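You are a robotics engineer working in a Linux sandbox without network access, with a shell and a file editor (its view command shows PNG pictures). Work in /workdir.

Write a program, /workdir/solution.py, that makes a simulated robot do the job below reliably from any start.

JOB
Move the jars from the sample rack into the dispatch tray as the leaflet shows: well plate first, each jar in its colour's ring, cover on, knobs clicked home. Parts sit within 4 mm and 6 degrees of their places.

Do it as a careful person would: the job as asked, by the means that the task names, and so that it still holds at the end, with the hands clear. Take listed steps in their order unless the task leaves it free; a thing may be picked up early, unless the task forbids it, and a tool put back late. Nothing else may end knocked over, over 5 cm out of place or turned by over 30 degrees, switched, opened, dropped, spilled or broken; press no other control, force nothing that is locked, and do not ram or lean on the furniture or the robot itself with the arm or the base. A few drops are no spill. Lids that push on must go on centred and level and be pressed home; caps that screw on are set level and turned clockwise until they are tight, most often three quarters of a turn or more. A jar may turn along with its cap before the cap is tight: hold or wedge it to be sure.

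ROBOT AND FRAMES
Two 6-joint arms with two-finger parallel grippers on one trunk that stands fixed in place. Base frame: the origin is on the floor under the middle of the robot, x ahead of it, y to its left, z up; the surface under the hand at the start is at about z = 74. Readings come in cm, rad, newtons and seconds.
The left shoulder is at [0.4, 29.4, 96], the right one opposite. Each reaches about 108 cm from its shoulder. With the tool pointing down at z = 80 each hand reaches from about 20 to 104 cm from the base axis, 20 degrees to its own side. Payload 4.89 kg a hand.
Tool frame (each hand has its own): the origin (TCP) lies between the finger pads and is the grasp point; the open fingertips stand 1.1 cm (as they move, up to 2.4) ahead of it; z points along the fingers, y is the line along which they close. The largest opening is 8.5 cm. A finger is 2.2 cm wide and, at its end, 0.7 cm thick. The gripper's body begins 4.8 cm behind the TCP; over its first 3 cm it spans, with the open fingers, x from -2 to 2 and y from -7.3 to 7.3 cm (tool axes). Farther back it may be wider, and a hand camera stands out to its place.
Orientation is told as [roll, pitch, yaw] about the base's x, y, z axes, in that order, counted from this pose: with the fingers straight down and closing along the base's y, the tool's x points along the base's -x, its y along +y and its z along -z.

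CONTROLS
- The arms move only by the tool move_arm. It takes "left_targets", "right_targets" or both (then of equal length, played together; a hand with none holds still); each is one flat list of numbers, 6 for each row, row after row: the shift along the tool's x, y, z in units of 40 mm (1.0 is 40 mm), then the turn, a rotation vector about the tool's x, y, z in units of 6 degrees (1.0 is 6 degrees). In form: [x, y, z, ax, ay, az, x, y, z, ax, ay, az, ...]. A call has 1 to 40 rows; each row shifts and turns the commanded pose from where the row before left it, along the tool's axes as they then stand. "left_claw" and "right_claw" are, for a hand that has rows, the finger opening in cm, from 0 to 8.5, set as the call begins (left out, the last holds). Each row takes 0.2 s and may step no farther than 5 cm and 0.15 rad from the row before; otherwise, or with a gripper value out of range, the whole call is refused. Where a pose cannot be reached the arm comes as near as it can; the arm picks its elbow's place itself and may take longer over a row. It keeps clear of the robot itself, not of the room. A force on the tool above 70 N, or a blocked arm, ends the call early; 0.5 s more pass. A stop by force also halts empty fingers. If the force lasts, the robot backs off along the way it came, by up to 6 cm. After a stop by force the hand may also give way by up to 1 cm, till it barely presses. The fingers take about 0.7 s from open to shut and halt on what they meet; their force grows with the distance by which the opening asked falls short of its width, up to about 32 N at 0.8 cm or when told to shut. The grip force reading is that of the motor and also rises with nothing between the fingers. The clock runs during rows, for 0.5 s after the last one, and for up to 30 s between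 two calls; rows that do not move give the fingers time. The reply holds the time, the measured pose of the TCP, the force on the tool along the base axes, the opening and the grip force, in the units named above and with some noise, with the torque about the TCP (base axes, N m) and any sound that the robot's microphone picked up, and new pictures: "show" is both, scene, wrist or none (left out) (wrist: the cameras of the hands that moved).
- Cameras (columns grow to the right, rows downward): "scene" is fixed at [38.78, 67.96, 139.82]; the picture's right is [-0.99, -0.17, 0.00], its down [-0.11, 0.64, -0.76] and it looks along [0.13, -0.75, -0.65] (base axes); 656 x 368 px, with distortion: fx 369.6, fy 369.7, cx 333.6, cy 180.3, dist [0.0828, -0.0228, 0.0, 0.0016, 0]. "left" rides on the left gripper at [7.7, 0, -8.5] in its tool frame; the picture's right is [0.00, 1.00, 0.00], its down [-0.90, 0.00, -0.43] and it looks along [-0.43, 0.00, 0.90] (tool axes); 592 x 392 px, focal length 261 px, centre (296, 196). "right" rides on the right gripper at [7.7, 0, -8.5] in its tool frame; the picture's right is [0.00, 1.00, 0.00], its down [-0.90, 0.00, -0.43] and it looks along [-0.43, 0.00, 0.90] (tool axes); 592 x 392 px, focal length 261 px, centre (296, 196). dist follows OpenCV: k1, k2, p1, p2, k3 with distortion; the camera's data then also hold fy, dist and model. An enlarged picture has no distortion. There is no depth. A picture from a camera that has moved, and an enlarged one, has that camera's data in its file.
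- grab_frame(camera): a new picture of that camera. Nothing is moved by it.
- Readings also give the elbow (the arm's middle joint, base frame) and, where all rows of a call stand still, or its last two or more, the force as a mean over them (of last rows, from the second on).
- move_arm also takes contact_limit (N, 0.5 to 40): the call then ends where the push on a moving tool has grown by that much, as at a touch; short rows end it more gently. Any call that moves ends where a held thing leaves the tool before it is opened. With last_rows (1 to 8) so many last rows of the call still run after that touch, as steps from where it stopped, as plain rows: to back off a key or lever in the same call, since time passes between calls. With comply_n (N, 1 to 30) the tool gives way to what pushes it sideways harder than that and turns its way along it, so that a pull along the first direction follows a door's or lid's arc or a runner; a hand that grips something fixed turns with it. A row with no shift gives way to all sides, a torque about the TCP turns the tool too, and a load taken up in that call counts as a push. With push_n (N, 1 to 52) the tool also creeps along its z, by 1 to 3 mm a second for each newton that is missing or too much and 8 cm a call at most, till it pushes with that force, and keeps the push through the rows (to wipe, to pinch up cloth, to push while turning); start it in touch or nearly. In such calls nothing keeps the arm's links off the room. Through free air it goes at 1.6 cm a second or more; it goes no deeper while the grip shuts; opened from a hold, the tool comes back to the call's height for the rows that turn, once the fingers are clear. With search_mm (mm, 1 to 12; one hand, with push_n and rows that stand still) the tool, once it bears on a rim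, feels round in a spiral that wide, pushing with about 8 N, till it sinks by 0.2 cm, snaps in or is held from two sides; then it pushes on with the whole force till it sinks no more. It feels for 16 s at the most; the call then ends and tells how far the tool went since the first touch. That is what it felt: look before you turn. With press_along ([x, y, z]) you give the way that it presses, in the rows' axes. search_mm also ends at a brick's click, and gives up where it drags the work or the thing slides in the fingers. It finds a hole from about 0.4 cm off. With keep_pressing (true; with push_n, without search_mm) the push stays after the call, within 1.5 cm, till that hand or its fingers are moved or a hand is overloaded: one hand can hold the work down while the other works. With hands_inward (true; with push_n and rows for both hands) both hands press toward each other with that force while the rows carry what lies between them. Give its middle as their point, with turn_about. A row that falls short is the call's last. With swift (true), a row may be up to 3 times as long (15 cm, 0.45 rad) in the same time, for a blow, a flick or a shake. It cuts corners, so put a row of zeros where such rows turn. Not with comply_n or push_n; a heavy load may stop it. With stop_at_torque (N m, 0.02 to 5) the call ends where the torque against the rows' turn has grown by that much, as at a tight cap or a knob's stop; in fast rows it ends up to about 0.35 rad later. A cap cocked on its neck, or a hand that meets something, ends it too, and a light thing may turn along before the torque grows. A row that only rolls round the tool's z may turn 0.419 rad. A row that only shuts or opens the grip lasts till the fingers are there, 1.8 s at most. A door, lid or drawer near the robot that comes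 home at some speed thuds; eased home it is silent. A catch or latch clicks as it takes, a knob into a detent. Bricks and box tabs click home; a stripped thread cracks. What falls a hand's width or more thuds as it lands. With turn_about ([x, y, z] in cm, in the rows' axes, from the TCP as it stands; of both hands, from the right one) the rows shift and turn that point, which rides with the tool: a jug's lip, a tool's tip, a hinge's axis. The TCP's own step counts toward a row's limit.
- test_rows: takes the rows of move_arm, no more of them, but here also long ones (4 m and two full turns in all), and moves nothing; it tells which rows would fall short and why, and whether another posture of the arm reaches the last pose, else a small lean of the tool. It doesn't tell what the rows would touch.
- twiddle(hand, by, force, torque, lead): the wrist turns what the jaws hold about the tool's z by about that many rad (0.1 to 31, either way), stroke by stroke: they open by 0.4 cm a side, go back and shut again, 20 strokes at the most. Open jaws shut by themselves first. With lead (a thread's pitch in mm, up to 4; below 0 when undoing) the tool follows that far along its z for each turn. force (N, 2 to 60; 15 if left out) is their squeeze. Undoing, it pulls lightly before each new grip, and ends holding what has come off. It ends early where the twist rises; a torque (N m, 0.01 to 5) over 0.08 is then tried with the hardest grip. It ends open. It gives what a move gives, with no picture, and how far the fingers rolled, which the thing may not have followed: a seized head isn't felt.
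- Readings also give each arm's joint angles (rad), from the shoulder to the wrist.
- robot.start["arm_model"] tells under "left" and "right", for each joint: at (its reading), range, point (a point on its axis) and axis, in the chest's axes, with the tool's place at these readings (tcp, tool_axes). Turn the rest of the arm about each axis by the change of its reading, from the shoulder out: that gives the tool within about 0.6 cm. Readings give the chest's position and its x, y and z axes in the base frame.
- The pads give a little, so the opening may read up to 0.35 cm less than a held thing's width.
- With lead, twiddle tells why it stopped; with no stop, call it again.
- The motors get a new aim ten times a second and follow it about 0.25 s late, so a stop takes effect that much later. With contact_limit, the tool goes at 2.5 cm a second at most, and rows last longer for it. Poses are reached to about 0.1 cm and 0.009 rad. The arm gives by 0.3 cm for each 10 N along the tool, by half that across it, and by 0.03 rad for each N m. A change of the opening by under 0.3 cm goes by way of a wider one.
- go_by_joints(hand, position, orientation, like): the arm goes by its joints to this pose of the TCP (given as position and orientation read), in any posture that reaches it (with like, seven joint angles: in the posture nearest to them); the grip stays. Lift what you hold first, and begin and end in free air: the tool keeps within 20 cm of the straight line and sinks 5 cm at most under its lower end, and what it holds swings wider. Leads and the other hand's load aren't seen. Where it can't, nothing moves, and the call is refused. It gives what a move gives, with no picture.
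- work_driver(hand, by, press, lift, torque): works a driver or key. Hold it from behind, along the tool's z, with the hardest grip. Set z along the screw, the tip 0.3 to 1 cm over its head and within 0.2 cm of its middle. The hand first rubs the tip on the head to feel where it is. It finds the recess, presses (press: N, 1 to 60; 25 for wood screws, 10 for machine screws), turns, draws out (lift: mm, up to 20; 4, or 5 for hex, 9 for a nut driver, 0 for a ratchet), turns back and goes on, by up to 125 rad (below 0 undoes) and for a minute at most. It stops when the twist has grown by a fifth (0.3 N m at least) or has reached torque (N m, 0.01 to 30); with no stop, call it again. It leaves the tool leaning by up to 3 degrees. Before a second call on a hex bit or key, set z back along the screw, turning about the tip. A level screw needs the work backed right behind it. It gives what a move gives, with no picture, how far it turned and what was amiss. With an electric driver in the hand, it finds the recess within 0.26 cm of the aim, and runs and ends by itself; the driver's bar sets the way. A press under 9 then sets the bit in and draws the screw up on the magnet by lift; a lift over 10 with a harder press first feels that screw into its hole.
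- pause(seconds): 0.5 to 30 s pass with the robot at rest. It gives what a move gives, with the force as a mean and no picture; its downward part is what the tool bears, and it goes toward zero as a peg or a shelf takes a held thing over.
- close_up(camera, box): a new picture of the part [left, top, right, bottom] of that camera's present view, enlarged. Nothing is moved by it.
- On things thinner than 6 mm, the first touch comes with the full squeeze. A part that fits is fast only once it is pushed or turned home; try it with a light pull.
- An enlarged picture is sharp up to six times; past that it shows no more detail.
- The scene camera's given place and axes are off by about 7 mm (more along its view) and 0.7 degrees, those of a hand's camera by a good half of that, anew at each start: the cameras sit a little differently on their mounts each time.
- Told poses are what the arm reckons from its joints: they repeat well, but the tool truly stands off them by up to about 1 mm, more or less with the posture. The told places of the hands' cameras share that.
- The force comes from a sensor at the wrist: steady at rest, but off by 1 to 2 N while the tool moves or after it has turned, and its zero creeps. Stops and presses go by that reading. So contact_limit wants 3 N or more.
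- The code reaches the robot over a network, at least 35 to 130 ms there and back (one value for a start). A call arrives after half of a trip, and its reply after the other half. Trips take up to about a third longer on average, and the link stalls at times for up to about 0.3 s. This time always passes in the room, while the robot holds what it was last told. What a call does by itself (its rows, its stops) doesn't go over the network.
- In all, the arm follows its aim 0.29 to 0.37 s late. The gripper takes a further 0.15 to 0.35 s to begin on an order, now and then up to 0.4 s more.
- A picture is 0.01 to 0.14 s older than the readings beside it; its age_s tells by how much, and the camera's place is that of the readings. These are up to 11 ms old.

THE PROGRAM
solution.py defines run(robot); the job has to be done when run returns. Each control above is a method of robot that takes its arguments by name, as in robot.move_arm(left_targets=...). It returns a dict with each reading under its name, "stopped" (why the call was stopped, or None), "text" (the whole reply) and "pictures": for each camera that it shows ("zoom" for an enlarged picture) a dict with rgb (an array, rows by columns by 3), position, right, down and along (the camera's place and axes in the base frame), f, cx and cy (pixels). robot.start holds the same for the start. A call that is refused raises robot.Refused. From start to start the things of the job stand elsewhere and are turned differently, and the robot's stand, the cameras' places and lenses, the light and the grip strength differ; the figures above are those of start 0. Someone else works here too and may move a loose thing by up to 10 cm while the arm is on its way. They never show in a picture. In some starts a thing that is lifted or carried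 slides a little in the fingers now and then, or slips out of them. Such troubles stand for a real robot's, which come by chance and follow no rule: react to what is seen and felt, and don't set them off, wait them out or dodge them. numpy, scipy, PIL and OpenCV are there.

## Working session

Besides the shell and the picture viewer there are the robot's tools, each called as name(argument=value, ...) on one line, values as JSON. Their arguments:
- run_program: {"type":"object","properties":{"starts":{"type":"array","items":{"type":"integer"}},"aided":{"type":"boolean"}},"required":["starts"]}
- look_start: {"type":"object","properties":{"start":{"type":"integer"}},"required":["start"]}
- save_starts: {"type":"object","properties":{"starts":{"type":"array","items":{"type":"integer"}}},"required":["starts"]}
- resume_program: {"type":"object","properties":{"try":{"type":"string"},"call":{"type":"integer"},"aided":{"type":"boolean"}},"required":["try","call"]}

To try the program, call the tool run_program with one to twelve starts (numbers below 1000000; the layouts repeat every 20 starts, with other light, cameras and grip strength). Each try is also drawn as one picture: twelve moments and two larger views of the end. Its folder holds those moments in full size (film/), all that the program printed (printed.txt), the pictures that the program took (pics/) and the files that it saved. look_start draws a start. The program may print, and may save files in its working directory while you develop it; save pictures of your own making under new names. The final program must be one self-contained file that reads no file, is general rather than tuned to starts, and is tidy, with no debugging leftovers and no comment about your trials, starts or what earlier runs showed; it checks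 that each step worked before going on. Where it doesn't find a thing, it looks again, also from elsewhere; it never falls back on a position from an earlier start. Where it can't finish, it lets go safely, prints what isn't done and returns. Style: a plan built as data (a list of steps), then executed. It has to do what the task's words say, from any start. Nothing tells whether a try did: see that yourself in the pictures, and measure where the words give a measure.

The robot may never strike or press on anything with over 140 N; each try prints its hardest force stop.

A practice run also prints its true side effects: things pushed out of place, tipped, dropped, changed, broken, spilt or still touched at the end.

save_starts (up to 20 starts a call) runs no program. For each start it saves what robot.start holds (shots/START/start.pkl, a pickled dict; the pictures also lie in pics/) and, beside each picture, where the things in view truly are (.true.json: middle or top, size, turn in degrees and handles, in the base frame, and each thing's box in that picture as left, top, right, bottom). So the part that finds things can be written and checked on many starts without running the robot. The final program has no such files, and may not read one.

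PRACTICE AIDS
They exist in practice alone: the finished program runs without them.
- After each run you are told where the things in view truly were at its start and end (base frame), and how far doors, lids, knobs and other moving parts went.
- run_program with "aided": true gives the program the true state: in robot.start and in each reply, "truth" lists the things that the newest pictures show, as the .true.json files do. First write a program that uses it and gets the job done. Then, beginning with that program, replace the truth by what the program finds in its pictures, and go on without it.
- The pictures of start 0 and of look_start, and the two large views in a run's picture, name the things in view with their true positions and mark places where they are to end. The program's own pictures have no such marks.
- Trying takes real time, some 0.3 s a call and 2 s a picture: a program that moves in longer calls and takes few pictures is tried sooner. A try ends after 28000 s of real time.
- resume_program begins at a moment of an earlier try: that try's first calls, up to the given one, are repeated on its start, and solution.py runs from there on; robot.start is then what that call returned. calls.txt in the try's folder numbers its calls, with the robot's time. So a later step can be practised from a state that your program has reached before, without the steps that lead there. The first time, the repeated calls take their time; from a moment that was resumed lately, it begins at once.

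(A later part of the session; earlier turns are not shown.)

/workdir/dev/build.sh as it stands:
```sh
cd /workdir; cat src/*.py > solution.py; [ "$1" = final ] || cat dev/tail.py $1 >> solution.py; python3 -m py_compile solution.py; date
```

```bash
cd /workdir && ls src && cat src/g*.py | head -700
```

```text
a_head.py
b_parts.py
c_vision.py
d_hand.py
e_table.py
f_job.py
g_job.py
h_plan.py
# ---------------------------------------------------------------- taking and placing

DETOUR = 6.0  # the cost of setting a thing down and taking it anew
STEEPEST = np.radians([-38, 54])  # that the hand can lean, either way, to set a thing down


def grasp_at(grip, yaw, tilt):
    """The tool's pose in the frame of the part that it holds."""
    corner = grip.depth * np.cos(tilt) + 1.1 * abs(np.sin(tilt))
    pads = frame((0, 0, max(grip.height, corner + 0.25)), yaw, tilt)
    return pads @ FINGERS_DOWN @ frame((0, 0, grip.depth - fingertip(grip.width)))


def resting(shape, hold):
    """The table's pose in the tool's frame once a held part is down, as upright as may be."""
    tilt = np.arctan2(hold[0, 2], -hold[2, 2])
    ground = motion(np.r_[0, 0, 0, (tilt - np.clip(tilt, *STEEPEST)) * hold[1, :3]])
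    return hold @ ground @ frame(UP * (shape.solids[0].points() @ ground[:3, 2]).min())


class Seat(NamedTuple):
    """Where a thing is to end: at an offset from the tray, or from the plate in it."""
    base: Thing
    offset: tuple
    entry: float  # the height over it at which the thing begins to go in

    @property
    def pose(self):
        return self.base.pose @ frame(self.offset)


class Handler(Worker):
    """Taking things up and putting them in their places."""

    def best_of(self, hand, poses, opening, without, costs=0.0):
        """The roomiest and easiest of these poses to come down to, and its cost."""
        costs = costs + self.effort(hand, poses)
        costs[hand.posture(raised(poses, 9)).slack < 0] = np.inf
        if apart(hand.aim, poses[0]) < 7:  # once there, turn only for a clear gain
            costs += [not close(hand.aim, pose, np.inf, 0.15) for pose in poses]
        usable = np.isfinite(costs)
        if not usable.any():
            return poses[0], np.inf
        there, above = (hand.balls(raised(poses[usable], rise), opening) for rise in (0, 4))
        room = np.minimum(self.table.room(there, without), self.table.room(above, without))
        clear = (room.min(1) > 0.05) & (headroom(there) > 0)
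        costs[usable] += np.where(clear, 2 * crowding(room), np.inf)
        return poses[costs.argmin()], costs.min()

    def grasp_for(self, hand, thing):
        grip = thing.shape.grip
        poses = [thing.pose @ grasp_at(grip, yaw, tilt) for tilt in grip.tilts for yaw in grip.yaws]
        return self.best_of(hand, np.array(poses), grip.opening, [thing])

    def rescue_for(self, hand, thing):
        """A grasp of a small thing that lies anyhow, from as near to its top as may be."""
        grip, tilted = thing.shape.grip, lean(thing.pose)
        grip = grip if tilted < 2.3 else grip._replace(height=0.6)
        poses, costs = [], []
        for slope, side, share in product(grip.tilts, (-1, 1), (1, 0.5, -0.25)):
            tilt, depth = wrapped(side * (tilted + slope)), grip.depth
            if np.sin(tilted) > 0.4:
                depth = (grip.width / 2 - 0.25 - 1.1 * abs(np.sin(slope))) / np.cos(slope)
            grasp = grasp_at(grip._replace(depth=share * depth), 0, tilt)
            for pose in thing.pose @ motion(np.outer(grip.yaws, np.r_[0, 0, 0, UP])) @ grasp:
                if pose[2, 2] < -0.75 and abs(pose[2, 1]) < 0.3:
                    poses.append(pose)
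                    costs.append(5 * abs(tilt - np.clip(tilt, *STEEPEST)) + 3 * abs(pose[2, 1])
                                 + 2 * (1 - share) ** 2)
        return self.best_of(hand, np.array(poses), grip.opening, [thing], np.array(costs))

    def delivery_for(self, hand, thing, hold, seat):
        yaws = np.arange(0, 2 * np.pi - 0.01, thing.shape.period or np.radians(5))
        poses = np.array([seat @ frame(yaw=yaw) @ inverse(hold) for yaw in yaws])
        beneath = [self.table.tray] * (thing not in self.table.jars.values())
        return self.best_of(hand, poses, thing.shape.grip.opening, [thing, *beneath])

    def approach(self, hand, thing):
        """Go over a thing and see exactly where it is; gives the pose in which to grasp it."""
        table, grip = self.table, thing.shape.grip
        for _ in range(5):
            if thing.lost:
                self.find(hand, thing)
            planned, cost = self.grasp_for(hand, thing)
            if cost == np.inf:
                break
            rise = max(grip.depth + 3, 9.5 - planned[2, 3])
            self.travel(hand, raised(planned, rise))
            view = hand.look()
            if thing in table.small:
                thing.lost = True
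                nearby = [other for other in table.small if other.pose is not None
                          and not other.packed and apart(other.pose, thing.pose) < 18]
                table.take_stock([view], sorted(nearby, key=lambda other: other is not thing))
                pose = None if thing.lost else self.measure(
                    hand, hand.zoom(thing.landmarks(), 1.0), thing, freedom_of(thing.shape, 0.5))
            else:
                freedom = None if thing.pose[2, 3] == 0 else freedom_of(thing.shape, 0.5, 0.05)
                pose = self.measure(hand, view, thing, freedom)
            if pose is None:
                thing.lost = True
                continue
            table.put(thing, pose)
            table.carve_cloth([view])
            grasp, cost = self.grasp_for(hand, thing)
            if cost < np.inf and close(planned, grasp, 2, 0.3):
                poised = frame((grip.depth + 1) * pose[:3, 2]) @ grasp
                hand.move(raised(grasp, rise), poised, stride=2)
                return grasp
        thing.fallen = True
        raise Trouble(f"the {thing.name} could not be approached")

    def pick(self, hand, thing):
        hand.set_opening(thing.shape.grip.opening)
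        if hand.feel_to(self.approach(hand, thing)) > 0.4:
            raise Trouble(f"the fingers met something above the {thing.name}")
        view = self.close_view(hand, thing, thing.pose)
        result = fit(view, thing.shape, thing.pose, freedom_of(thing.shape, 0.2), 0.3)
        if result.support < 0.65 or not close(result.pose, thing.pose, 0.5, 0.1):
            thing.lost = True
            raise Trouble(f"the {thing.name} is no longer between the fingers")
        thing.pose = result.pose
        self.lift(hand, thing)

    def lift(self, hand, thing):
        grip = thing.shape.grip
        hand.set_opening(grip.width - 1.2)
        if not -0.6 < hand.width - grip.width < 0.3:
            raise Trouble(f"the fingers did not close on the {thing.name}")
        hand.held, hand.hold, thing.packed = thing, inverse(hand.pose) @ thing.pose, False
        hand.hold[1, 3], hand.snapped = 0, False
        hand.move(raised(hand.aim, 2.5), stride=1)

    def close_view(self, hand, thing, pose):
        return hand.zoom(thing.landmarks(pose), 1.4) if thing in self.table.small else hand.look()

    def check_grip(self, hand):
        """See how the held thing sits in the fingers now."""
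        thing, guess = hand.held, hand.pose @ hand.hold
        view = self.close_view(hand, thing, guess)
        posts = self.table.tray.solids()[1:]
        result = best_fit(view, thing.shape, guess, freedom_of(thing.shape, 1, 0.1), posts)
        if result.support < (0.4 if close(result.pose, guess, 0.25, 0.05) else 0.65):
            raise Trouble(f"the {thing.name} is not seen in the fingers")
        hand.hold = inverse(view.tool) @ result.pose

    def let_go(self, hand):
        thing = hand.held
        pose = hand.pose @ hand.hold
        self.table.put(thing, level(pose, pose[2, 3]))
        hand.held = None
        hand.set_opening(thing.shape.grip.opening)
        hand.move(raised(hand.aim, 5), stride=1.5)

    def set_down(self, hand):
        """Put the held thing on the table: a small one on a bare spot, a large one where it was.

        With no way to such a place, it is let down onto whatever lies beneath it.
        """
        table, thing = self.table, hand.held
        spots = table.bare_spots(thing, hand.pose) if thing in table.small else [thing.home]
        for spot in spots:
            goal, cost = self.delivery_for(hand, thing, resting(thing.shape, hand.hold), spot)
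            limit = np.inf if spot is spots[-1] else DETOUR
            if cost < limit and self.route(hand, raised(goal, 3)):
                self.travel(hand, raised(goal, 3))
                break
        else:
            goal, thing.fallen = raised(hand.aim, -(hand.aim @ hand.hold)[2, 3]), True
        hand.feel_to(raised(goal, -0.4), 4)
        self.let_go(hand)

    def handiest(self, choose, thing):
        """The hand that can best take a thing, with its grasp and cost as choose() gives them."""
        offers = [(hand, *choose(hand, thing)) for hand in self.hands if hand.calibrated]
        return min(offers, key=lambda offer: offer[2] + 1.5 * offer[0].parked)

    def make_room(self, thing):
        """Set aside the nearest small thing that crowds this one; tells whether there was any."""
        middle = thing.solids()[0].pose
        others = [other for other in self.table.small
                  if other is not thing and not (other.lost or other.fallen)
                  and not (other.packed and self.table.cover.packed)
                  and apart(other.pose, middle) < 9]
        for other in sorted(others, key=lambda other: apart(other.pose, middle)):
            hand, _, cost = self.handiest(self.grasp_for, other)
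            if cost < np.inf:
                self.pick(hand, other)
                self.set_down(hand)
                return True
        return False

    def stand_up(self, thing):
        """Take a small thing from where it has fallen and put it on the table, more upright."""
        hand, grasp, cost = self.handiest(self.rescue_for, thing)
        if cost > DETOUR and self.make_room(thing):
            return
        if cost == np.inf:
            raise Trouble(f"neither hand can get at the fallen {thing.name}")
        hand.set_opening(thing.shape.grip.opening)
        self.travel(hand, raised(grasp, 4.5))
        if hand.feel_to(grasp, 4) > 0.8:
            raise Trouble(f"the fingers met something above the {thing.name}")
        self.lift(hand, thing)
        self.set_down(hand)

    def retrieve(self, thing):
        """Find a thing that has fallen, and see to it that it can be taken in the usual way."""
        for _ in range(5):
            thing.lost = True
            if thing in self.table.small:
                self.find_fallen(thing)
            else:
                self.find_leaning(thing)
            if thing not in self.table.small or standing(thing.pose):
                thing.fallen = False
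                return
            self.stand_up(thing)
        raise Trouble(f"the {thing.name} could not be stood up")

    def fetch(self, thing, seat):
        """Take a thing in a hand that can bring it to its seat, by way of the table if need be."""
        def cost(hand):
            grasp, taking = self.grasp_for(hand, thing)
            placing = self.delivery_for(hand, thing, inverse(grasp) @ thing.pose, seat.pose)[1]
            return taking + min(placing, DETOUR) + 0.4 * hand.parked

        hands = [hand for hand in self.hands if hand.calibrated]
        for _ in range(3):
            if thing.fallen:
                self.retrieve(thing)
            elif thing.lost:
                self.find(self.nearest(thing), thing)
            hand = min(hands, key=cost)
            self.pick(hand, thing)
            if self.delivery_for(hand, thing, hand.hold, seat.pose)[1] < DETOUR:
                return hand
            self.set_down(hand)
        raise Trouble(f"neither hand can bring the {thing.name} to its place")

    def locate_tray(self, hand, earlier=()):
        """Measure the tray's pose, and that of the plate in it, from where they show well."""
        tray, plate, views = self.table.tray, self.table.plate, list(earlier)
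        for _ in range(3):
            if tray.lost:
                self.find(hand, tray)
            views.append(self.look_at(hand, tray, earlier=views))
            pose = self.measure(hand, views[-1], tray)
            if pose is not None:
                self.table.put(tray, pose)
                pose = self.measure(hand, views[-1], plate) if plate.packed else None
                plate.pose = plate.pose if pose is None else pose
                return views[-1]
            tray.lost = True
        raise Trouble("the dispatch tray could not be measured")

    def tray_in_place(self, hand, view, part):
        """Tell whether the tray, or the plate in it, is still where it was, and refine its pose."""
        screens = self.table.screens(hand, part, view.tool)
        result = fit(view, part.shape, part.pose, [0.05, 0.05, 0, 0, 0, 0.004], 0.3, screens)
        if result.support > 0.7:
            part.pose = result.pose
        return result.support > 0.7

    def line_up(self, hand, seat):
        """Bring the held thing over its seat; gives the tool's pose with it seated."""
        def goal():
            pose, cost = self.delivery_for(hand, thing, hand.hold, seat.pose)
            if cost == np.inf:
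                raise Trouble(f"the {hand.side} hand cannot bring the {thing.name} to its place")
            return pose

        thing, rise = hand.held, POST_TOP + 2 - seat.pose[2, 3]
        aside = frame((-5 * (thing is self.table.plate), 0, 0))  # to see past the plate
        for attempt in range(4):
            planned = goal()
            self.travel(hand, raised(planned, rise) @ aside)
            if not self.tray_in_place(hand, hand.look(), seat.base) and attempt < 2:
                self.locate_tray(hand)
                continue
            self.check_grip(hand)
            if close(planned, goal(), 1.5, 0.3):
                return goal()
        raise Trouble(f"the {thing.name} could not be lined up")

    def is_home(self, hand, seat):
        """Whether the held thing has snapped into its seat or is seen to be right down in it."""
        if not hand.snapped:
            self.check_grip(hand)
        return hand.snapped or (hand.pose @ hand.hold)[2, 3] - seat.pose[2, 3] < 0.28

    def insert(self, thing, seat):
        """Take a thing and let it down into its seat."""
        hand = self.fetch(thing, seat)
        goal = self.line_up(hand, seat)
        hand.move(raised(goal, hand.pose[2, 3] - goal[2, 3]), stride=2)
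        short = hand.feel_to(raised(goal, -0.3), 6)
        if short > seat.entry + 1:
            raise Trouble(f"the {thing.name} met something above its place")
        if short > 0.45 or not self.is_home(hand, seat):
            hand.press(8, search=4)
            if not self.is_home(hand, seat):
                raise Trouble(f"the {thing.name} did not go home")
        if thing in self.table.knobs:
            hand.click_home()
            thing.packed = True
        self.let_go(hand)
        if thing is self.table.cover:
            self.table.tray.shape = CLOSED_TRAY
        if not thing.packed:
            self.confirm(hand, thing, seat,
                         hand.look() if thing in self.table.small else self.locate_tray(hand))

    def confirm(self, hand, thing, seat, view):
        """Make sure, from other sides too if need be, that a thing is in its seat."""
        views = [view]
        for attempt in range(3):
            if attempt:
                views.append(self.locate_tray(hand, views))
            pose = self.measure(hand, views[-1], thing, guess=seat.pose)
            if (pose is not None and self.tray_in_place(hand, views[-1], seat.base)
                    and apart(pose, seat.pose) < 0.35):
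                thing.pose, thing.packed = pose, True
                return
        thing.packed, thing.fallen = False, True
        raise Trouble(f"the {thing.name} is not seen in its place")


# ---------------------------------------------------------------- the steps

class Job(Handler):
    """The steps of the packing; each raises Trouble unless it sees that it has worked."""

    def get_ready(self):
        table, hand = self.table, self.left
        for each in self.hands:
            each.move(raised(each.aim, max(SURVEY_HEIGHT - each.aim[2, 3], 0)))
        self.survey([hand], [table.leaflet, table.tray, table.plate])
        self.calibrate(hand)
        views = [hand.develop(view.picture, view.fingers) for view in self.overviews[hand]]
        self.overviews[hand] = views
        table.take_stock(views, [thing for thing in table.things if thing is not table.plate])

    def seat_plate(self):
        self.locate_tray(self.left)
        seat = Seat(self.table.tray, (0, 0, TRAY_FLOOR), POST_TOP - TRAY_FLOOR)
        self.insert(self.table.plate, seat)

    def find_the_rest(self):
        if not self.right.calibrated:
            self.calibrate(self.right)
        self.survey([self.right], [thing for thing in self.table.small if thing.lost])

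    def well(self, colour):
        return Seat(self.table.plate, (*WELLS[colour], 0), PLATE_TOP)

    def seat_jar(self, colour):
        self.insert(self.table.jars[colour], self.well(colour))

    def check_jars(self):
        for colour, jar in self.table.jars.items():
            if not jar.packed:
                self.seat_jar(colour)
        view = self.locate_tray(self.left)
        for colour, jar in self.table.jars.items():
            self.confirm(self.left, jar, self.well(colour), view)

    def seat_cover(self):
        self.table.tray.shape = TRAY
        self.locate_tray(self.left)
        seat = Seat(self.table.tray, (0, 0, POST_SHOULDER), POST_TOP - POST_SHOULDER)
        self.insert(self.table.cover, seat)

    def seat_knob(self, end):
        height, knobs = POST_SHOULDER + COVER_SHEET, self.table.knobs
        seat = Seat(self.table.tray, (end * POST_X, 0, height), POST_TOP - height)
        if not any(knob.packed and apart(knob.pose, seat.pose) < 2 for knob in knobs):
            self.insert(next(knob for knob in knobs if not knob.packed), seat)

    def check_knobs(self):
        hand, views, unseen = self.nearest(self.table.tray), [], self.table.knobs
        for _ in range(3):
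            views.append(self.locate_tray(hand, views))
            unseen = [knob for knob in unseen if colour_match(views[-1], KNOB, knob.pose) < 0.7]
            if not unseen:
                return
        raise Trouble("a knob is not seen on its post")

    def free_hands(self):
        for hand in self.hands:
            if hand.held:
                self.set_down(hand)

    def stand_clear(self):
        for hand in self.hands:
            self.park(hand)
```

```bash
cd /workdir && cat src/f_job.py src/h_plan.py
```

```text
# ---------------------------------------------------------------- getting about and looking

SURVEY_HEIGHT = 34.0
SURVEY_TURNS = (0.0, 1.2, -1.2)
SURVEY_PLACES = {"left": [(40, 28), (62, 30), (76, 20), (58, 2), (36, 0)],
                 "right": [(38, -16), (60, -14), (81, -15)]}
PICTURE_AIMS = np.array([(0.5, 0.36), (0.5, 0.2), (0.3, 0.28), (0.7, 0.28), (0.5, 0.48)])
PICTURE_TILTS = (0, -0.35, 0.3)
CALIBRATION_STATIONS = [(12, 26, 0), (0, 26, 0), (0, 9.5, 0), (0, 9.5, np.pi), (0, 26, np.pi)]


def crowding(room):
    """A cost that grows as obstacles come near."""
    return np.exp(-np.clip(room, -3, 20) / 0.7).sum(1)


def headroom(balls):
    """For each pose's balls, their height over the table."""
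    return (balls[..., 2] - balls[..., 3]).min(1)


class Worker:
    """Both hands at the table: moving among the things, and finding them."""

    def __init__(self, robot):
        self.table = Table()
        self.left, self.right = self.hands = Hand(robot, "left"), Hand(robot, "right")
        self.overviews = {}  # each hand's latest pictures of its side of the table

    def other(self, hand):
        return self.right if hand is self.left else self.left

    def nearest(self, thing):
        """The hand that is best placed to look for a thing."""
        return min((hand for hand in self.hands if hand.calibrated),
                   key=lambda hand: max(hand.distance(thing.pose), 62) + 8 * hand.parked)

    def effort(self, hand, poses):
        """A cost for going to each pose and standing there; infinite if it is out of reach."""
        now, then = hand.posture(hand.aim[None]), hand.posture(poses)
        cost = (0.1 * np.abs(then.spin - now.spin) + 0.04 * np.abs(then.spin)
                + 0.3 * length(poses[:, :3, 2] - hand.aim[:3, 2]) + 0.5 * ramp(then.slack, 3, 0)
                + 1.5 * length(poses[:, :2, 2]))
        for end in hand.dead_ends:
            near = length(poses[:, :2, 3] - end[:2, 3]) < 10
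            cost += 3 * near * (poses[:, :3, 0] @ end[:3, 0] > 0.8)
        return np.where(then.slack > 0, cost, np.inf)

    def route(self, hand, goal):
        """Up, across and down to the goal, as low as clears everything; None if nothing does."""
        def along(way):
            return np.concatenate([way[:1], *(hand.line(*leg, 1.5) for leg in zip(way, way[1:]))])

        def room(way):
            poses = along(way)
            balls = hand.balls(poses, hand.width, with_load=True)
            gaps = np.minimum(self.table.room(balls, [hand.held]).min(1), headroom(balls))
            return np.where(hand.posture(poses).slack > -0.6, gaps, -np.inf)

        def ways_up(pose):
            yield 0, [pose]
            for rise, back in ((3, 0), (7, 0), (12, 0), (20, 0), (30, 0), (7, 15), (14, 25)):
                way = [pose, raised(pose, rise)]
                if back:
                    way.append(frame(back * hand.inward(pose) + 6 * UP) @ way[-1])
                gaps = room(way)
                if gaps.min() > min(gaps[0] - 0.3, 0.2) or gaps[0] < 0.2 < gaps[-1]:
                    yield rise + 2 * back, way[1:]

        def across(start, end):
            poses = along([start, end])
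            if hand.posture(poses).slack.min() > 0:
                return []
            middle = poses[len(poses) // 2]
            return [frame(-8 * hand.inward(middle)) @ middle]  # round the shoulder

        best, most = None, 0.3
        for (_, out), (_, back) in sorted(product(ways_up(hand.aim), ways_up(goal)),
                                          key=lambda pair: pair[0][0] + pair[1][0]):
            bend = across(out[-1], back[-1])
            gap = room([out[-1], *bend, back[-1]]).min()
            if gap > most:
                best, most = [*out, *bend, *back[::-1], goal], gap
            if gap > 1.5:
                break
        return best

    def go(self, hand, goal):
        way = self.route(hand, goal)
        if way is None:
            raise Trouble(f"the {hand.side} hand has no clear way")
        hand.move(*way)

    def park(self, hand):
        if not hand.parked:
            self.go(hand, hand.rest)

    def travel(self, hand, goal):
        self.park(self.other(hand))
        self.go(hand, goal)

    def viewpoints(self, hand, thing, landmarks, heights, earlier):
        """Clear poses that aim the camera at landmarks, best first, and the share each shows."""
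        middle = landmarks.mean(0)
        aims = hand.lens.rays(hand.lens.size * PICTURE_AIMS)
        poses, costs = [], []
        for turn, tilt, aim, height in product(range(12), PICTURE_TILTS, range(len(aims)), heights):
            yaw = heading(hand.aim @ FINGERS_DOWN) + turn * np.pi / 6
            tool = frame(yaw=yaw, pitch=tilt) @ FINGERS_DOWN
            camera = tool @ CAMERA_MOUNT
            ray = camera[:3, :3] @ aims[aim]
            tool[:3, 3] = middle + ray * height / ray[2] - camera[:3, 3]
            novelty = min((length(unit(middle - view.eye) - ray) for view in earlier), default=0)
            poses.append(tool)
            costs.append(0.03 * aim + 0.01 * height - 2.5 * novelty)
        poses = np.array(poses)
        costs = costs + self.effort(hand, poses)
        for index in np.argsort(costs)[:np.isfinite(costs).sum()]:
            balls = hand.balls(poses[index, None], hand.width, with_load=True)
            if self.table.room(balls, [hand.held]).min() > 3 and balls[..., 2].min() > 8:
                screens = self.table.screens(hand, thing, poses[index])
                yield poses[index], hand.sight(poses[index]).shows(landmarks, screens).mean()

    def face(self, hand, thing, landmarks, heights, earlier=()):
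        """Go where the camera sees the landmarks well, from another side than the earlier views."""
        best, most = None, 0.3
        for pose, shown in self.viewpoints(hand, thing, landmarks, heights, earlier):
            if shown > most + 0.03:
                best, most = pose, shown
            if most > 0.85:
                break
        if best is None:
            raise Trouble(f"the {hand.side} hand cannot get a view of the {thing.name}")
        self.travel(hand, best)

    def look_at(self, hand, thing, heights=(24, 32), earlier=()):
        self.face(hand, thing, thing.landmarks(), heights, earlier)
        return hand.look()

    def overview(self, hand, turn=0.0):
        """Pictures of a hand's side of the table, from above everything on it."""
        views = []
        for place in SURVEY_PLACES[hand.side]:
            self.travel(hand, frame((*place, SURVEY_HEIGHT), turn) @ FINGERS_DOWN)
            views.append(hand.look())
        self.overviews[hand] = views
        return views

    def survey(self, hands, wanted, turns=SURVEY_TURNS):
        """Look over the table, from other sides too, till the wanted things are found."""
        for turn in turns:
            views = [view for hand in hands for view in self.overview(hand, turn)]
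            loose = [thing for thing in self.table.things
                     if thing in wanted or not thing.packed
                     and thing not in (self.table.leaflet, self.left.held, self.right.held)]
            found = self.table.take_stock(views, loose)
            self.table.carve_cloth(sum(self.overviews.values(), []), afresh=True)
            wanted = [thing for thing in wanted if thing not in found]
            if not wanted:
                return views
        raise Trouble("not found: " + ", ".join(thing.name for thing in wanted))

    def find(self, hand, thing):
        """Look for a thing round its last place, and failing that all over the table."""
        thing.lost = True
        if thing.pose is not None:
            thing.pose = level(thing.pose)
            view = self.look_at(hand, thing, (30,) if thing in self.table.small else (40, 32))
            if self.table.take_stock([view], [thing], self.table.screens(hand, thing, view.tool)):
                return
        helpers = [self.other(hand)] * (self.other(hand).calibrated and not hand.held)
        thing.fallen = bool(thing.shape.grip)
        self.survey([hand, *helpers], [thing], SURVEY_TURNS[:1] if thing.fallen else SURVEY_TURNS)
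        thing.fallen = False

    def places_of(self, thing):
        """Spots where a small thing's colour shows: round its last place, then anywhere."""
        if thing.pose is not None:
            hand, views = self.nearest(thing), []
            for _ in range(3):
                self.face(hand, thing, at_height(thing.pose[None, :2, 3], 4), (30,), views)
                views.append(hand.look())
            yield from self.table.blobs(views, thing)
        views = [view for hand in self.hands if hand.calibrated for view in self.overview(hand)]
        yield from self.table.blobs(views, thing)

    def find_fallen(self, thing):
        """Find a small thing whichever way it lies, by looking at it closely from several sides."""
        margin = 1 + 2 * thing.shape.solids[0].half[2]
        for spot in self.places_of(thing):
            thing.pose = frame(spot)
            hand, views = self.nearest(thing), []
            for _ in range(4):
                self.face(hand, thing, spot[None] + UP, (20, 27), views)
                views.append(hand.zoom(spot[None], margin))
            pose, share = attitude(views, thing.shape, spot)
            if share > 0.72 and self.table.vacant(thing, pose):
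                return self.table.put(thing, pose)
        raise Trouble(f"not found: {thing.name}")

    def find_leaning(self, thing):
        """Find a flat part that may have come to rest on other things."""
        hand, views = self.nearest(thing), []
        thing.pose = level(thing.pose)
        for _ in range(4):
            views.append(self.look_at(hand, thing, (38, 32), views))
            result = leaning_fit(views[-1], thing.shape)
            if result and result.support > 0.72 and result.shown > 0.7:
                return self.table.put(thing, result.pose)
        self.find(hand, thing)

    def measure(self, hand, view, thing, freedom=None, guess=None):
        """A thing's exact pose if the picture shows it about where expected, else None."""
        shape, screens = thing.shape, self.table.screens(hand, thing, view.tool)
        freedom = freedom_of(shape) if freedom is None else freedom
        result = best_fit(view, shape, thing.pose if guess is None else guess, freedom, screens)
        if result.support < 0.7 or result.doubt((0, 0, 0)) > 0.1:
            return None
        if colour_match(view, shape, result.pose, screens) < 0.7:
            return None
        return result.pose

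    def calibration_poses(self, hand):
        """Poses over the plate: a half turn apart, both near and far, and one to the side."""
        plate, offers = self.table.plate, []
        roomward = hand.inward(plate.pose) * (1 if hand.distance(plate.pose) > 55 else -1)
        for shift, yaw in product((0, 4, 8, 12, 16), np.radians(range(0, 360, 15))):
            pivot = plate.pose[:3, 3] + shift * roomward
            poses = np.array([frame(pivot + aside * roomward + height * UP, yaw + turn)
                              for aside, height, turn in CALIBRATION_STATIONS]) @ FINGERS_DOWN
            posture, room = hand.posture(poses), self.table.room(hand.balls(poses, hand.width), [])
            if posture.slack.min() > 0.5 and room.min() > 2:
                shown = min(hand.sight(pose).shows(plate.landmarks()).mean() for pose in poses)
                turning = np.abs(np.diff([*hand.posture(hand.aim[None]).spin, *posture.spin])).sum()
                offers.append((shown - 0.01 * shift - 0.02 * turning, poses))
        if not offers:
            raise Trouble(f"the {hand.side} hand cannot get views of the well plate")
        return max(offers, key=lambda offer: offer[0])[1]

    def calibrate(self, hand):
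        """Learn from the plate's rings how the camera sits on its mount."""
        plate, shots = self.table.plate, []
        rings = at_height(np.array([*WELLS.values()]), PLATE_TOP)
        for pose in self.calibration_poses(hand):
            self.travel(hand, pose)
            view = hand.zoom(plate.landmarks(), 2.0)
            result = fit(view, PLATE, plate.pose, freedom_of(PLATE, 1, 0.05), 0.35)
            for guess in search(view, PLATE, base=plate.pose[2, 3]) if result.support < 0.9 else []:
                result = fit(view, PLATE, guess, freedom_of(PLATE, 1, 0.05), 0.35)
            if result.support < 0.75 or result.shown < 0.4:
                plate.lost = True
                raise Trouble("the well plate is no longer where it was")
            centres = placed(result.pose, rings)
            shots.append((view, view.pixels(centres), view.shows(centres)))

        def misfit(unknown):
            centres = placed(plate.pose @ frame((*unknown[6:8], 0), unknown[8]), rings)
            errors = []
            for view, pixels, shown in shots:
                sight = Sight(view.lens, view.tool @ CAMERA_MOUNT @ motion(unknown), None, None)
                errors.append((sight.pixels(centres) - pixels)[shown] * sight.pixel_size(centres))
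            return np.concatenate(errors).ravel()

        solution = least_squares(misfit, np.zeros(9), x_scale="jac")
        if solution.fun.std() > 0.06:
            plate.lost = True
            raise Trouble(f"the {hand.side} camera's views of the well plate disagree")
        hand.mount_error, hand.calibrated = motion(solution.x), True
        plate.pose = plate.pose @ frame((*solution.x[6:8], 0), solution.x[8])


# ---------------------------------------------------------------- the plan

class Step(NamedTuple):
    title: str
    action: Callable
    arguments: tuple = ()


PLAN = [
    Step("find the tray and the well plate", Job.get_ready),
    Step("set the well plate into the tray", Job.seat_plate),
    Step("find the jars and the knobs", Job.find_the_rest),
    *[Step(f"set the {colour} jar into its ring", Job.seat_jar, (colour,)) for colour in WELLS],
    Step("see every jar in its ring", Job.check_jars),
    Step("put the cover on", Job.seat_cover),
    Step("click the first knob home", Job.seat_knob, (-1,)),
    Step("click the second knob home", Job.seat_knob, (1,)),
    Step("see both knobs on their posts", Job.check_knobs),
    Step("take the hands away", Job.stand_clear),
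]
ATTEMPTS = 8


def carry_out(step, job):
    """Try a step, with empty hands each time, till it works; tells whether it did."""
    for _ in range(ATTEMPTS):
        try:
            job.free_hands()
            step.action(job, *step.arguments)
            return True
        except Exception as trouble:  # whatever it is, the hands must still let go safely
            print(f"While trying to {step.title}: {trouble}.")
    return False


def run(robot):
    job, undone = Job(robot), list(PLAN)
    while undone and carry_out(undone[0], job):
        undone.pop(0)
    if undone and carry_out(undone[-1], job):
        undone.pop()
    if undone:
        print("Not done: " + "; ".join(step.title for step in undone) + ".")
    else:
        print("The tray is packed.")
```

```bash
cd /workdir && cat src/d_hand.py src/e_table.py
```

```text
# ---------------------------------------------------------------- the hands

FINGERS_DOWN = np.diag([-1.0, 1.0, -1.0, 1.0])
CAMERA_MOUNT = frame((7.7, 0, -8.5), pitch=-0.4447) @ frame(yaw=np.pi / 2)
FULL_OPENING = 8.5
TABLE_HEIGHT = 74.0


def fingertip(opening):
    """How far the fingertips stand ahead of the TCP; they swing forward as they close."""
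    return np.sqrt(5.75 ** 2 - (opening / 2 - 0.57) ** 2) - 3.3


def finger_balls(opening):
    """Balls (x, y, z, radius) that make up the fingers and their links, in the tool's frame."""
    pad, tip, spread = opening / 2, fingertip(opening), opening / FULL_OPENING
    knuckle = np.array([5.2 + spread, -6.4 - 2.3 * spread])
    joint = np.array([pad + 2.2, tip - 5.2])
    rows = [(pad + 0.38, tip - back, 0.38, (-0.76, 0, 0.76)) for back in (0.38, 1.0, 1.6)]
    rows += [(pad + 0.7, tip - back, 0.7, (-0.5, 0.5)) for back in (2.4, 3.2)]
    rows += [(pad + 1.0, tip - 4.5, 1.0, (-1, 1)), (pad / 2 + 1.0, tip / 2 - 6.1, 0.9, (-1.1, 1.1))]
    rows += [(*(joint + share * (knuckle - joint)), 1.1, (-0.7, 0.7))
             for share in (0, 0.33, 0.67, 1)]
    return np.array([(x, side * y, z, radius)
                     for y, z, radius, across in rows for x in across for side in (-1, 1)])


# Palm, wrist, camera and its bracket, each with some room to spare.
BODY_BALLS = np.array([(0, 0, -10.2, 4.1), (0, 0, -13, 4.3), (0, 0, -16, 4.6), (0, 0, -20, 4.8),
                       (0, 0, -25, 5.2), (8.4, 0, -9.9, 3.8), (5.5, 0, -12.5, 3.0)])


class Posture(NamedTuple):
    bearing: np.ndarray  # of the arm from its shoulder
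    spin: np.ndarray     # of the last joint
    slack: np.ndarray    # left before a joint's limit or the other arm, roughly in cm
    balls: np.ndarray    # the wrist's and the forearm's


class Hand:
    """One arm with its gripper and camera."""

    UPPER_ARM, FOREARM, WRIST, TOOL, SIDESTEP = 42.5, 39.2, 10.0, 24.2, 13.3
    GIVE = 0.042  # cm for each newton along the tool

    def __init__(self, robot, side):
        self.robot, self.side = robot, side
        self.sign = 1 if side == "left" else -1
        self.shoulder = np.add(robot.start["arm_model"][side]["point"][0],
                               robot.start["chest position"]) - TABLE_HEIGHT * UP
        self.rest = frame((36, 56 * self.sign, 34)) @ FINGERS_DOWN
        self.lens = Lens.of(robot.start["pictures"][side])
        self.mount_error = np.eye(4)
        self.calibrated = False
        self.white = white_of(robot.start["pictures"][side]["rgb"].astype(np.float32))
        self.held = None  # the thing in the fingers
        self.hold = None  # its pose in the tool's frame
        self.snapped = False  # it has been heard to snap in
        self.dead_ends = []  # poses that the arm has failed to reach
        self.read(robot.start)
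        self.aim = self.pose

    def read(self, reply):
        roll, pitch, yaw = reply[f"{self.side}_orientation"]
        position = reply[f"{self.side}_position"] - TABLE_HEIGHT * UP
        self.pose = frame(position, yaw, pitch, roll) @ FINGERS_DOWN
        self.width = reply[f"{self.side}_gripper_width"]

    @property
    def parked(self):
        return close(self.aim, self.rest, 1, 0.1)

    def distance(self, pose):
        return length(self.shoulder[:2] - pose[:2, 3])

    def inward(self, pose):
        """The level direction from a place to the shoulder."""
        return at_height(unit(self.shoulder[:2] - pose[:2, 3]), 0)

    def posture(self, poses):
        """How the arm stands at each of these tool poses."""
        ahead = poses[:, :3, 2]
        wrist = poses[:, :3, 3] - self.TOOL * ahead - self.shoulder
        bearing = np.arctan2(wrist[:, 1], wrist[:, 0]) + self.sign * np.arcsin(
            self.SIDESTEP / np.maximum(length(wrist[:, :2]), self.SIDESTEP))
        outward = at_height(np.c_[np.cos(bearing), np.sin(bearing)], 0)
        sideways = np.cross(UP, outward)
        link = unit(np.cross(ahead, sideways))
        spin = np.arctan2(-(poses[:, :3, 1] * link).sum(1), -(poses[:, :3, 0] * link).sum(1))
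        knee = wrist - self.WRIST * link
        end = knee + self.sign * self.SIDESTEP * sideways
        span = length(end)
        bend = (self.UPPER_ARM ** 2 + span ** 2 - self.FOREARM ** 2) / (2 * self.UPPER_ARM * span)
        rise = (np.arcsin(end[:, 2] / span) + np.arccos(np.clip(bend, -1, 1)))[:, None]
        elbow = self.UPPER_ARM * (np.cos(rise) * outward + np.sin(rise) * UP)
        camera = (poses @ CAMERA_MOUNT)[:, :3, 3] - self.shoulder
        other_shoulder = (0, -2 * self.shoulder[1])
        slack = np.min([80.3 - span, (end * outward).sum(1) - 16, 20 * (2.93 - np.abs(spin)),
                        20 * (0.85 - np.abs((ahead * sideways).sum(1))),
                        *(length(part[:, :2] - other_shoulder) - 30
                          for part in (wrist, knee, camera))], axis=0)
        centres = np.stack([knee, end, *(end + share * (elbow - end) for share in (0.2, 0.4))], 1)
        return Posture(bearing, spin, slack, at_height(centres + self.shoulder, 6.5))

    def balls(self, poses, opening, with_load=False):
        """Balls that make up the hand, its arm and, if asked, its load at each pose."""
        local = [finger_balls(opening), BODY_BALLS]
        if with_load and self.held:
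            local += [at_height(placed(self.hold, solid.points()), 0)
                      for solid in self.held.shape.solids]
        local = np.concatenate(local)
        radii = np.broadcast_to(local[:, 3:], (len(poses), len(local), 1))
        return np.concatenate([np.concatenate([placed(poses, local[:, :3]), radii], 2),
                               self.posture(poses).balls], 1)

    def line(self, start, end, stride, eased=False):
        """Poses on the straight way to end, turning the way round that the last joint allows."""
        ends = np.stack([start, end])
        posture = self.posture(ends)
        angles = Rotation.from_matrix((ends @ FINGERS_DOWN)[:, :3, :3]).as_euler("xyz")
        shift, turn = end[:3, 3] - start[:3, 3], angles[1] - angles[0]
        swing = np.diff(posture.bearing + posture.spin)[0]
        turn[2] = swing + wrapped(turn[2] - swing)
        count = int(max(length(shift), 33 * length(turn)) * (1.5 if eased else 1) / stride) + 1
        shares = np.arange(1, count + 1)[:, None] / count
        if eased:
            shares = shares ** 2 * (3 - 2 * shares)
        poses = np.tile(np.eye(4), (count, 1, 1))
        poses[:, :3, :3] = Rotation.from_euler("xyz", angles[0] + shares * turn).as_matrix()
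        poses[:, :3, 3] = start[:3, 3] + shares * shift
        return poses @ FINGERS_DOWN

    def send(self, poses, **options):
        """One call of move_arm through these poses."""
        steps = np.array([step_between(*pair) for pair in zip([self.aim, *poses], poses)])
        rows = np.c_[steps[:, :3] / 4, np.degrees(steps[:, 3:]) / 6]
        reply = self.robot.move_arm(**{f"{self.side}_targets": rows.ravel().tolist()}, **options)
        self.read(reply)
        self.snapped |= bool(re.search(r"heard:.*(snap|click)", reply["text"]))
        self.aim = self.pose if reply["stopped"] else poses[-1]
        return reply

    def move(self, *goals, stride=4.7):
        """Go through free air by these poses."""
        stride = min(stride, 3.6) if self.held else stride
        origin = self.aim
        poses = [pose for start, end in zip([origin, *goals], goals)
                 for pose in self.line(start, end, stride, eased=True)] + [goals[-1]]
        for first in range(0, len(poses), 40):
            stopped = self.send(poses[first:first + 40])["stopped"]
            self.check_hold()
            if stopped:
                raise Trouble(f"the {self.side} arm was stopped: {stopped}")
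        miss = step_between(self.aim, self.pose)
        self.aim = self.aim @ motion(miss * (0.2 if length(miss[:3]) < 0.2 else 1))
        if length(miss[:3]) > 1 or length(miss[3:]) > 0.06:
            self.back_off([origin, *poses])
            raise Trouble(f"the {self.side} arm fell short of its goal")

    def back_off(self, way):
        """Go a little back along the way that has led to the edge of the arm's reach."""
        self.dead_ends.append(way[-1])
        reached = np.argmin([length(step_between(pose, self.pose)) for pose in way])
        self.send(self.line(self.aim, way[max(reached - 3, 0)], 2))

    def feel_to(self, goal, force=5):
        """Go slowly toward a pose and stop at a touch; gives how far short of it that was."""
        self.send([*self.line(self.aim, goal, 0.45), goal][:40], contact_limit=force)
        self.check_hold()
        return self.pose[2, 3] - goal[2, 3]

    def press(self, force, search=None):
        """Push straight down; with search, in mm, feel round for a hole while doing so."""
        options = {"search_mm": search} if search else {}
        down = (-self.aim[2, :3]).tolist()
        reply = self.send([self.aim] * 3, push_n=force, press_along=down, **options)
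        if not reply["stopped"]:  # the arm has given way: take the push off again
            self.aim = raised(self.pose, -self.GIVE * reply[f"{self.side}_force"][2])
            self.send([self.pose])
        self.check_hold()

    def click_home(self):
        """Press the held part down till it has been heard to snap in, or resists a light pull."""
        for force in (14, 25, 35):
            self.press(force)
            if self.snapped:
                return
        if self.feel_to(raised(self.aim, 0.4), 3) > -0.25:
            raise Trouble(f"the {self.held.name} does not click home")
        self.press(14)

    def set_opening(self, opening):
        if abs(opening - self.width) > 0.15:
            self.send([self.aim] * 2, **{f"{self.side}_claw": float(opening)})

    def check_hold(self):
        if self.held and self.width < self.held.shape.grip.width - 0.8:
            thing, self.held = self.held, None
            thing.pose, thing.lost, thing.fallen = self.pose @ self.hold, True, True
            raise Trouble(f"the {thing.name} has left the fingers")

    def sight(self, tool):
        camera = tool @ CAMERA_MOUNT @ self.mount_error
        return Sight(self.lens, camera, tool, finger_balls(self.width))

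    def develop(self, picture, fingers, white=None):
        told = raised(camera_pose(picture), -TABLE_HEIGHT)
        return View(picture, told @ self.mount_error, told @ inverse(CAMERA_MOUNT), fingers, white)

    def look(self):
        picture = self.robot.grab_frame(camera=self.side)["pictures"][self.side]
        view = self.develop(picture, finger_balls(self.width))
        self.white = view.white
        return view

    def zoom(self, points, margin):
        """An enlarged view of these points and a margin, in cm, round them."""
        sight, size = self.sight(self.pose), self.lens.size
        where = np.clip(sight.pixels(points), 0, size)
        share = ((np.ptp(where, axis=0) + 2 * margin / sight.pixel_size(points)) / size).max()
        half = np.clip(share, 1 / 5, 1) * size / 2
        middle = np.clip((where.min(0) + where.max(0)) / 2, half, size - half)
        box = [int(round(value)) for value in (*(middle - half), *(middle + half))]
        picture = self.robot.close_up(camera=self.side, box=box)["pictures"]["zoom"]
        return self.develop(picture, sight.fingers, self.white)


# ---------------------------------------------------------------- what stands on the table

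@dataclass(eq=False)
class Thing:
    name: str
    shape: Shape
    pose: np.ndarray = None  # where it was last seen
    lost: bool = True        # it is not known to be there still
    fallen: bool = False     # it may lie any way up, and on top of other things
    home: np.ndarray = None  # where it last stood on the table
    packed: bool = False     # it is in its place in the tray, and moves with the tray

    def solids(self, pose=None):
        return [solid.at(self.pose if pose is None else pose) for solid in self.shape.solids]

    def landmarks(self, pose=None):
        points = self.shape.outline.top[:, :3]
        return placed(self.pose if pose is None else pose, points[::len(points) // 40])


class Sighting(NamedTuple):
    pose: np.ndarray
    merit: float


def freedom_of(shape, rise=0.0, tilt=0.0):
    """How far off, for fit(), a guess at a part's pose may be."""
    return [1, 1, rise, tilt, tilt, 0.1 * bool(shape.period)]


class Table:
    """The things on the table, as the cameras last showed them."""

    def __init__(self):
        self.tray = Thing("dispatch tray", TRAY)
        self.plate = Thing("well plate", PLATE)
        self.cover = Thing("cover", COVER)
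        self.rack = Thing("sample rack", RACK)
        self.leaflet = Thing("leaflet", LEAFLET)
        self.jars = {colour: Thing(f"{colour} jar", jar_shape(colour)) for colour in WELLS}
        self.knobs = [Thing("knob", KNOB), Thing("knob", KNOB)]
        self.small = [*self.jars.values(), *self.knobs]
        self.things = [self.leaflet, self.tray, self.plate, self.cover, self.rack, *self.small]
        self.cloth = np.zeros((0, 3))  # points that fill any heap of cloth
        self.footing = []  # places at which the table is known to bear things

    def solids(self, without=()):
        return [solid for thing in self.things if not thing.lost and thing not in without
                for solid in thing.solids()]

    def screens(self, hand, thing, tool):
        """The solids that can hide a thing from a hand's camera."""
        tall = [self.leaflet, *self.jars.values()]
        solids = [solid for other in tall if not other.lost and other not in (thing, hand.held)
                  for solid in other.solids()]
        if hand.held not in (None, thing, self.cover):
            solids += hand.held.solids(tool @ hand.hold)
        return solids

    def room(self, balls, without):
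        """For each pose's balls, their distance from each obstacle; cloth gives a little."""
        centres, radii = balls[..., :3], balls[..., 3]
        gaps = [solid.distance(centres) for solid in self.solids(without)]
        if not self.leaflet.lost:  # keep in front of its back, where the table ends
            gaps.append(self.leaflet.pose[0, 3] + LEAFLET_DEPTH - centres[..., 0])
        gaps.append(cKDTree(self.cloth).query(centres, distance_upper_bound=12)[0] + 0.7)
        return np.stack([(gap - radii).min(1) for gap in gaps], 1)

    def vacant(self, thing, pose):
        """Whether a small thing could have this pose: over the table and outside the others."""
        body = thing.solids(pose)[0]
        middle, hollow = body.pose[:3, 3], [self.rack, self.tray, self.plate]
        return middle[2] > body.radius - 0.8 and all(
            solid.distance(middle) > 0.5 for solid in self.solids([thing, *hollow]))

    def put(self, thing, pose):
        if thing.shape is CLOSED_TRAY and pose[:3, 0] @ thing.pose[:3, 0] < 0:
            pose = pose @ frame(yaw=np.pi)  # its ends look alike
        if thing is self.tray:
            for part in self.things:
                if part.packed:
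                    part.pose = pose @ inverse(thing.pose) @ part.pose
        thing.pose, thing.lost = pose, False
        if standing(pose):
            thing.home = pose
            self.footing.extend(circle(3, 4, pose[:2, 3]))

    def sightings(self, view, thing, screens=()):
        """Where a picture shows things of this one's shape, and how surely."""
        shape, found = thing.shape, []
        for pose in search(view, shape, 4 if thing in self.small else 2):
            support = 0.95
            if shape.outline:
                freedom = freedom_of(shape) if thing in self.small else freedom_of(shape, 1, 0.01)
                pose, support = fit(view, shape, pose, freedom, 0.5, screens)[:2]
            points = [at_height(patch.points, patch.height) for patch in shape.patches]
            shown = view.shows(placed(pose, np.concatenate(points)), screens).mean()
            certainty = support * colour_match(view, shape, pose, screens)
            if certainty > shape.certainty and shown > 0.6:
                slant = length(view.eye[:2] - pose[:2, 3]) / view.eye[2]
                found.append(Sighting(level(pose), certainty + 0.3 * shown - 0.15 * slant))
        return found

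    def take_stock(self, views, things, screens=()):
        """Find these things where most of the pictures agree on; gives those that were found."""
        found = []
        for thing in things:
            hiding = [solid for other in self.things if other is not thing and not other.lost
                      and (other is self.leaflet or other.packed and thing in self.knobs)
                      for solid in other.solids()]
            sightings = [sighting for view in views
                         for sighting in self.sightings(view, thing, [*screens, *hiding])]
            for other in (*self.knobs, self.jars["red"]) if thing in self.knobs else ():
                if other is not thing and not other.lost:
                    sightings = [one for one in sightings if apart(one.pose, other.pose) > 2]
            if sightings:
                self.put(thing, max(sightings, key=lambda one: one.merit + sum(
                    0.2 for other in sightings if apart(one.pose, other.pose) < 2)).pose)
                found.append(thing)
        return found

    def blobs(self, views, thing):
        """Places outside the other things at which the pictures agree on this one's colour."""
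        points = np.stack([at_height(lattice((24, 110), (-55, 65), pitch=0.65), height)
                           for height in np.arange(1, 9, 0.65)])
        colour = thing.shape.skins[0].colour
        votes, voters = np.sum([prominence(view, colour, points) for view in views], axis=0)
        ratings = votes / np.maximum(voters + 0.5, 2.5)
        points, ratings = points[ratings > 0.3], ratings[ratings > 0.3]
        for solid in self.solids([thing]):
            ratings *= ramp(solid.distance(points), -0.6, 0.6)
        for _ in range(3):
            if ratings.max(initial=0) > 0.3:
                spot = points[ratings.argmax()]
                ratings[length(points - spot) < 4] = 0
                yield spot

    def bare_spots(self, thing, near):
        """Places between the things where one could be set down, roomiest and nearest first."""
        spots = lattice((28, 72), (-30, 45), pitch=2)
        spots = spots[Delaunay(self.footing).find_simplex(spots) >= 0]
        balls = np.stack([at_height(at_height(spots, height), 0) for height in (1, 5, 10)], 1)
        room = self.room(balls, [thing]).min(1)
        order = np.argsort(0.05 * length(spots - near[:2, 3]) - np.minimum(room, 8))
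        return [frame((*spots[index], 0)) for index in order if room[index] > 3]

    def carve_cloth(self, views, afresh=False):
        """Keep those points as cloth that no picture shows to be anything else."""
        points = lattice((15, 110), (-65, 65), (0.5, 14), pitch=1.1) if afresh else self.cloth
        votes = np.zeros(len(points))
        for view in views:
            cloth = cv2.morphologyEx(view.likeness("cloth"), cv2.MORPH_CLOSE, np.ones((7, 7)))
            where = np.rint(view.pixels(points)).astype(int)
            inside = ((where >= 0) & (where < view.lens.size)).all(1)
            columns, rows = np.clip(where, 0, view.lens.size - 1).T
            seen = inside & (cv2.erode(view.unobstructed, np.ones((15, 15)))[rows, columns] > 0.5)
            kept = ~seen | (cloth[rows, columns] > 0.4)
            points, votes = points[kept], (votes + seen)[kept]
        self.cloth = points[votes >= afresh]
```

```bash
cd /workdir && bash dev/build.sh final && wc -l solution.py && tail -12 solution.py && cp solution.py /tmp/final_v3.py && grep -n "open(\|pickle\|truth\|imwrite\|import " solution.py && (python3 -m pyflakes solution.py || true) && awk 'length>100' solution.py | wc -l
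```

```text
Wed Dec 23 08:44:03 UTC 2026
1801 solution.py


def run(robot):
    job, undone = Job(robot), list(PLAN)
    while undone and carry_out(undone[0], job):
        undone.pop(0)
    if undone and carry_out(undone[-1], job):
        undone.pop()
    if undone:
        print("Not done: " + "; ".join(step.title for step in undone) + ".")
    else:
        print("The tray is packed.")
6:import re
7:from dataclasses import dataclass
8:from functools import cached_property, lru_cache
9:from itertools import product
10:from typing import Callable, NamedTuple
12:import cv2
13:import numpy as np
14:from scipy.ndimage import gaussian_filter1d
15:from scipy.optimize import least_squares
16:from scipy.spatial import Delaunay, cKDTree
17:from scipy.spatial.transform import Rotation
0
python3.13: No module named pyflakes
```

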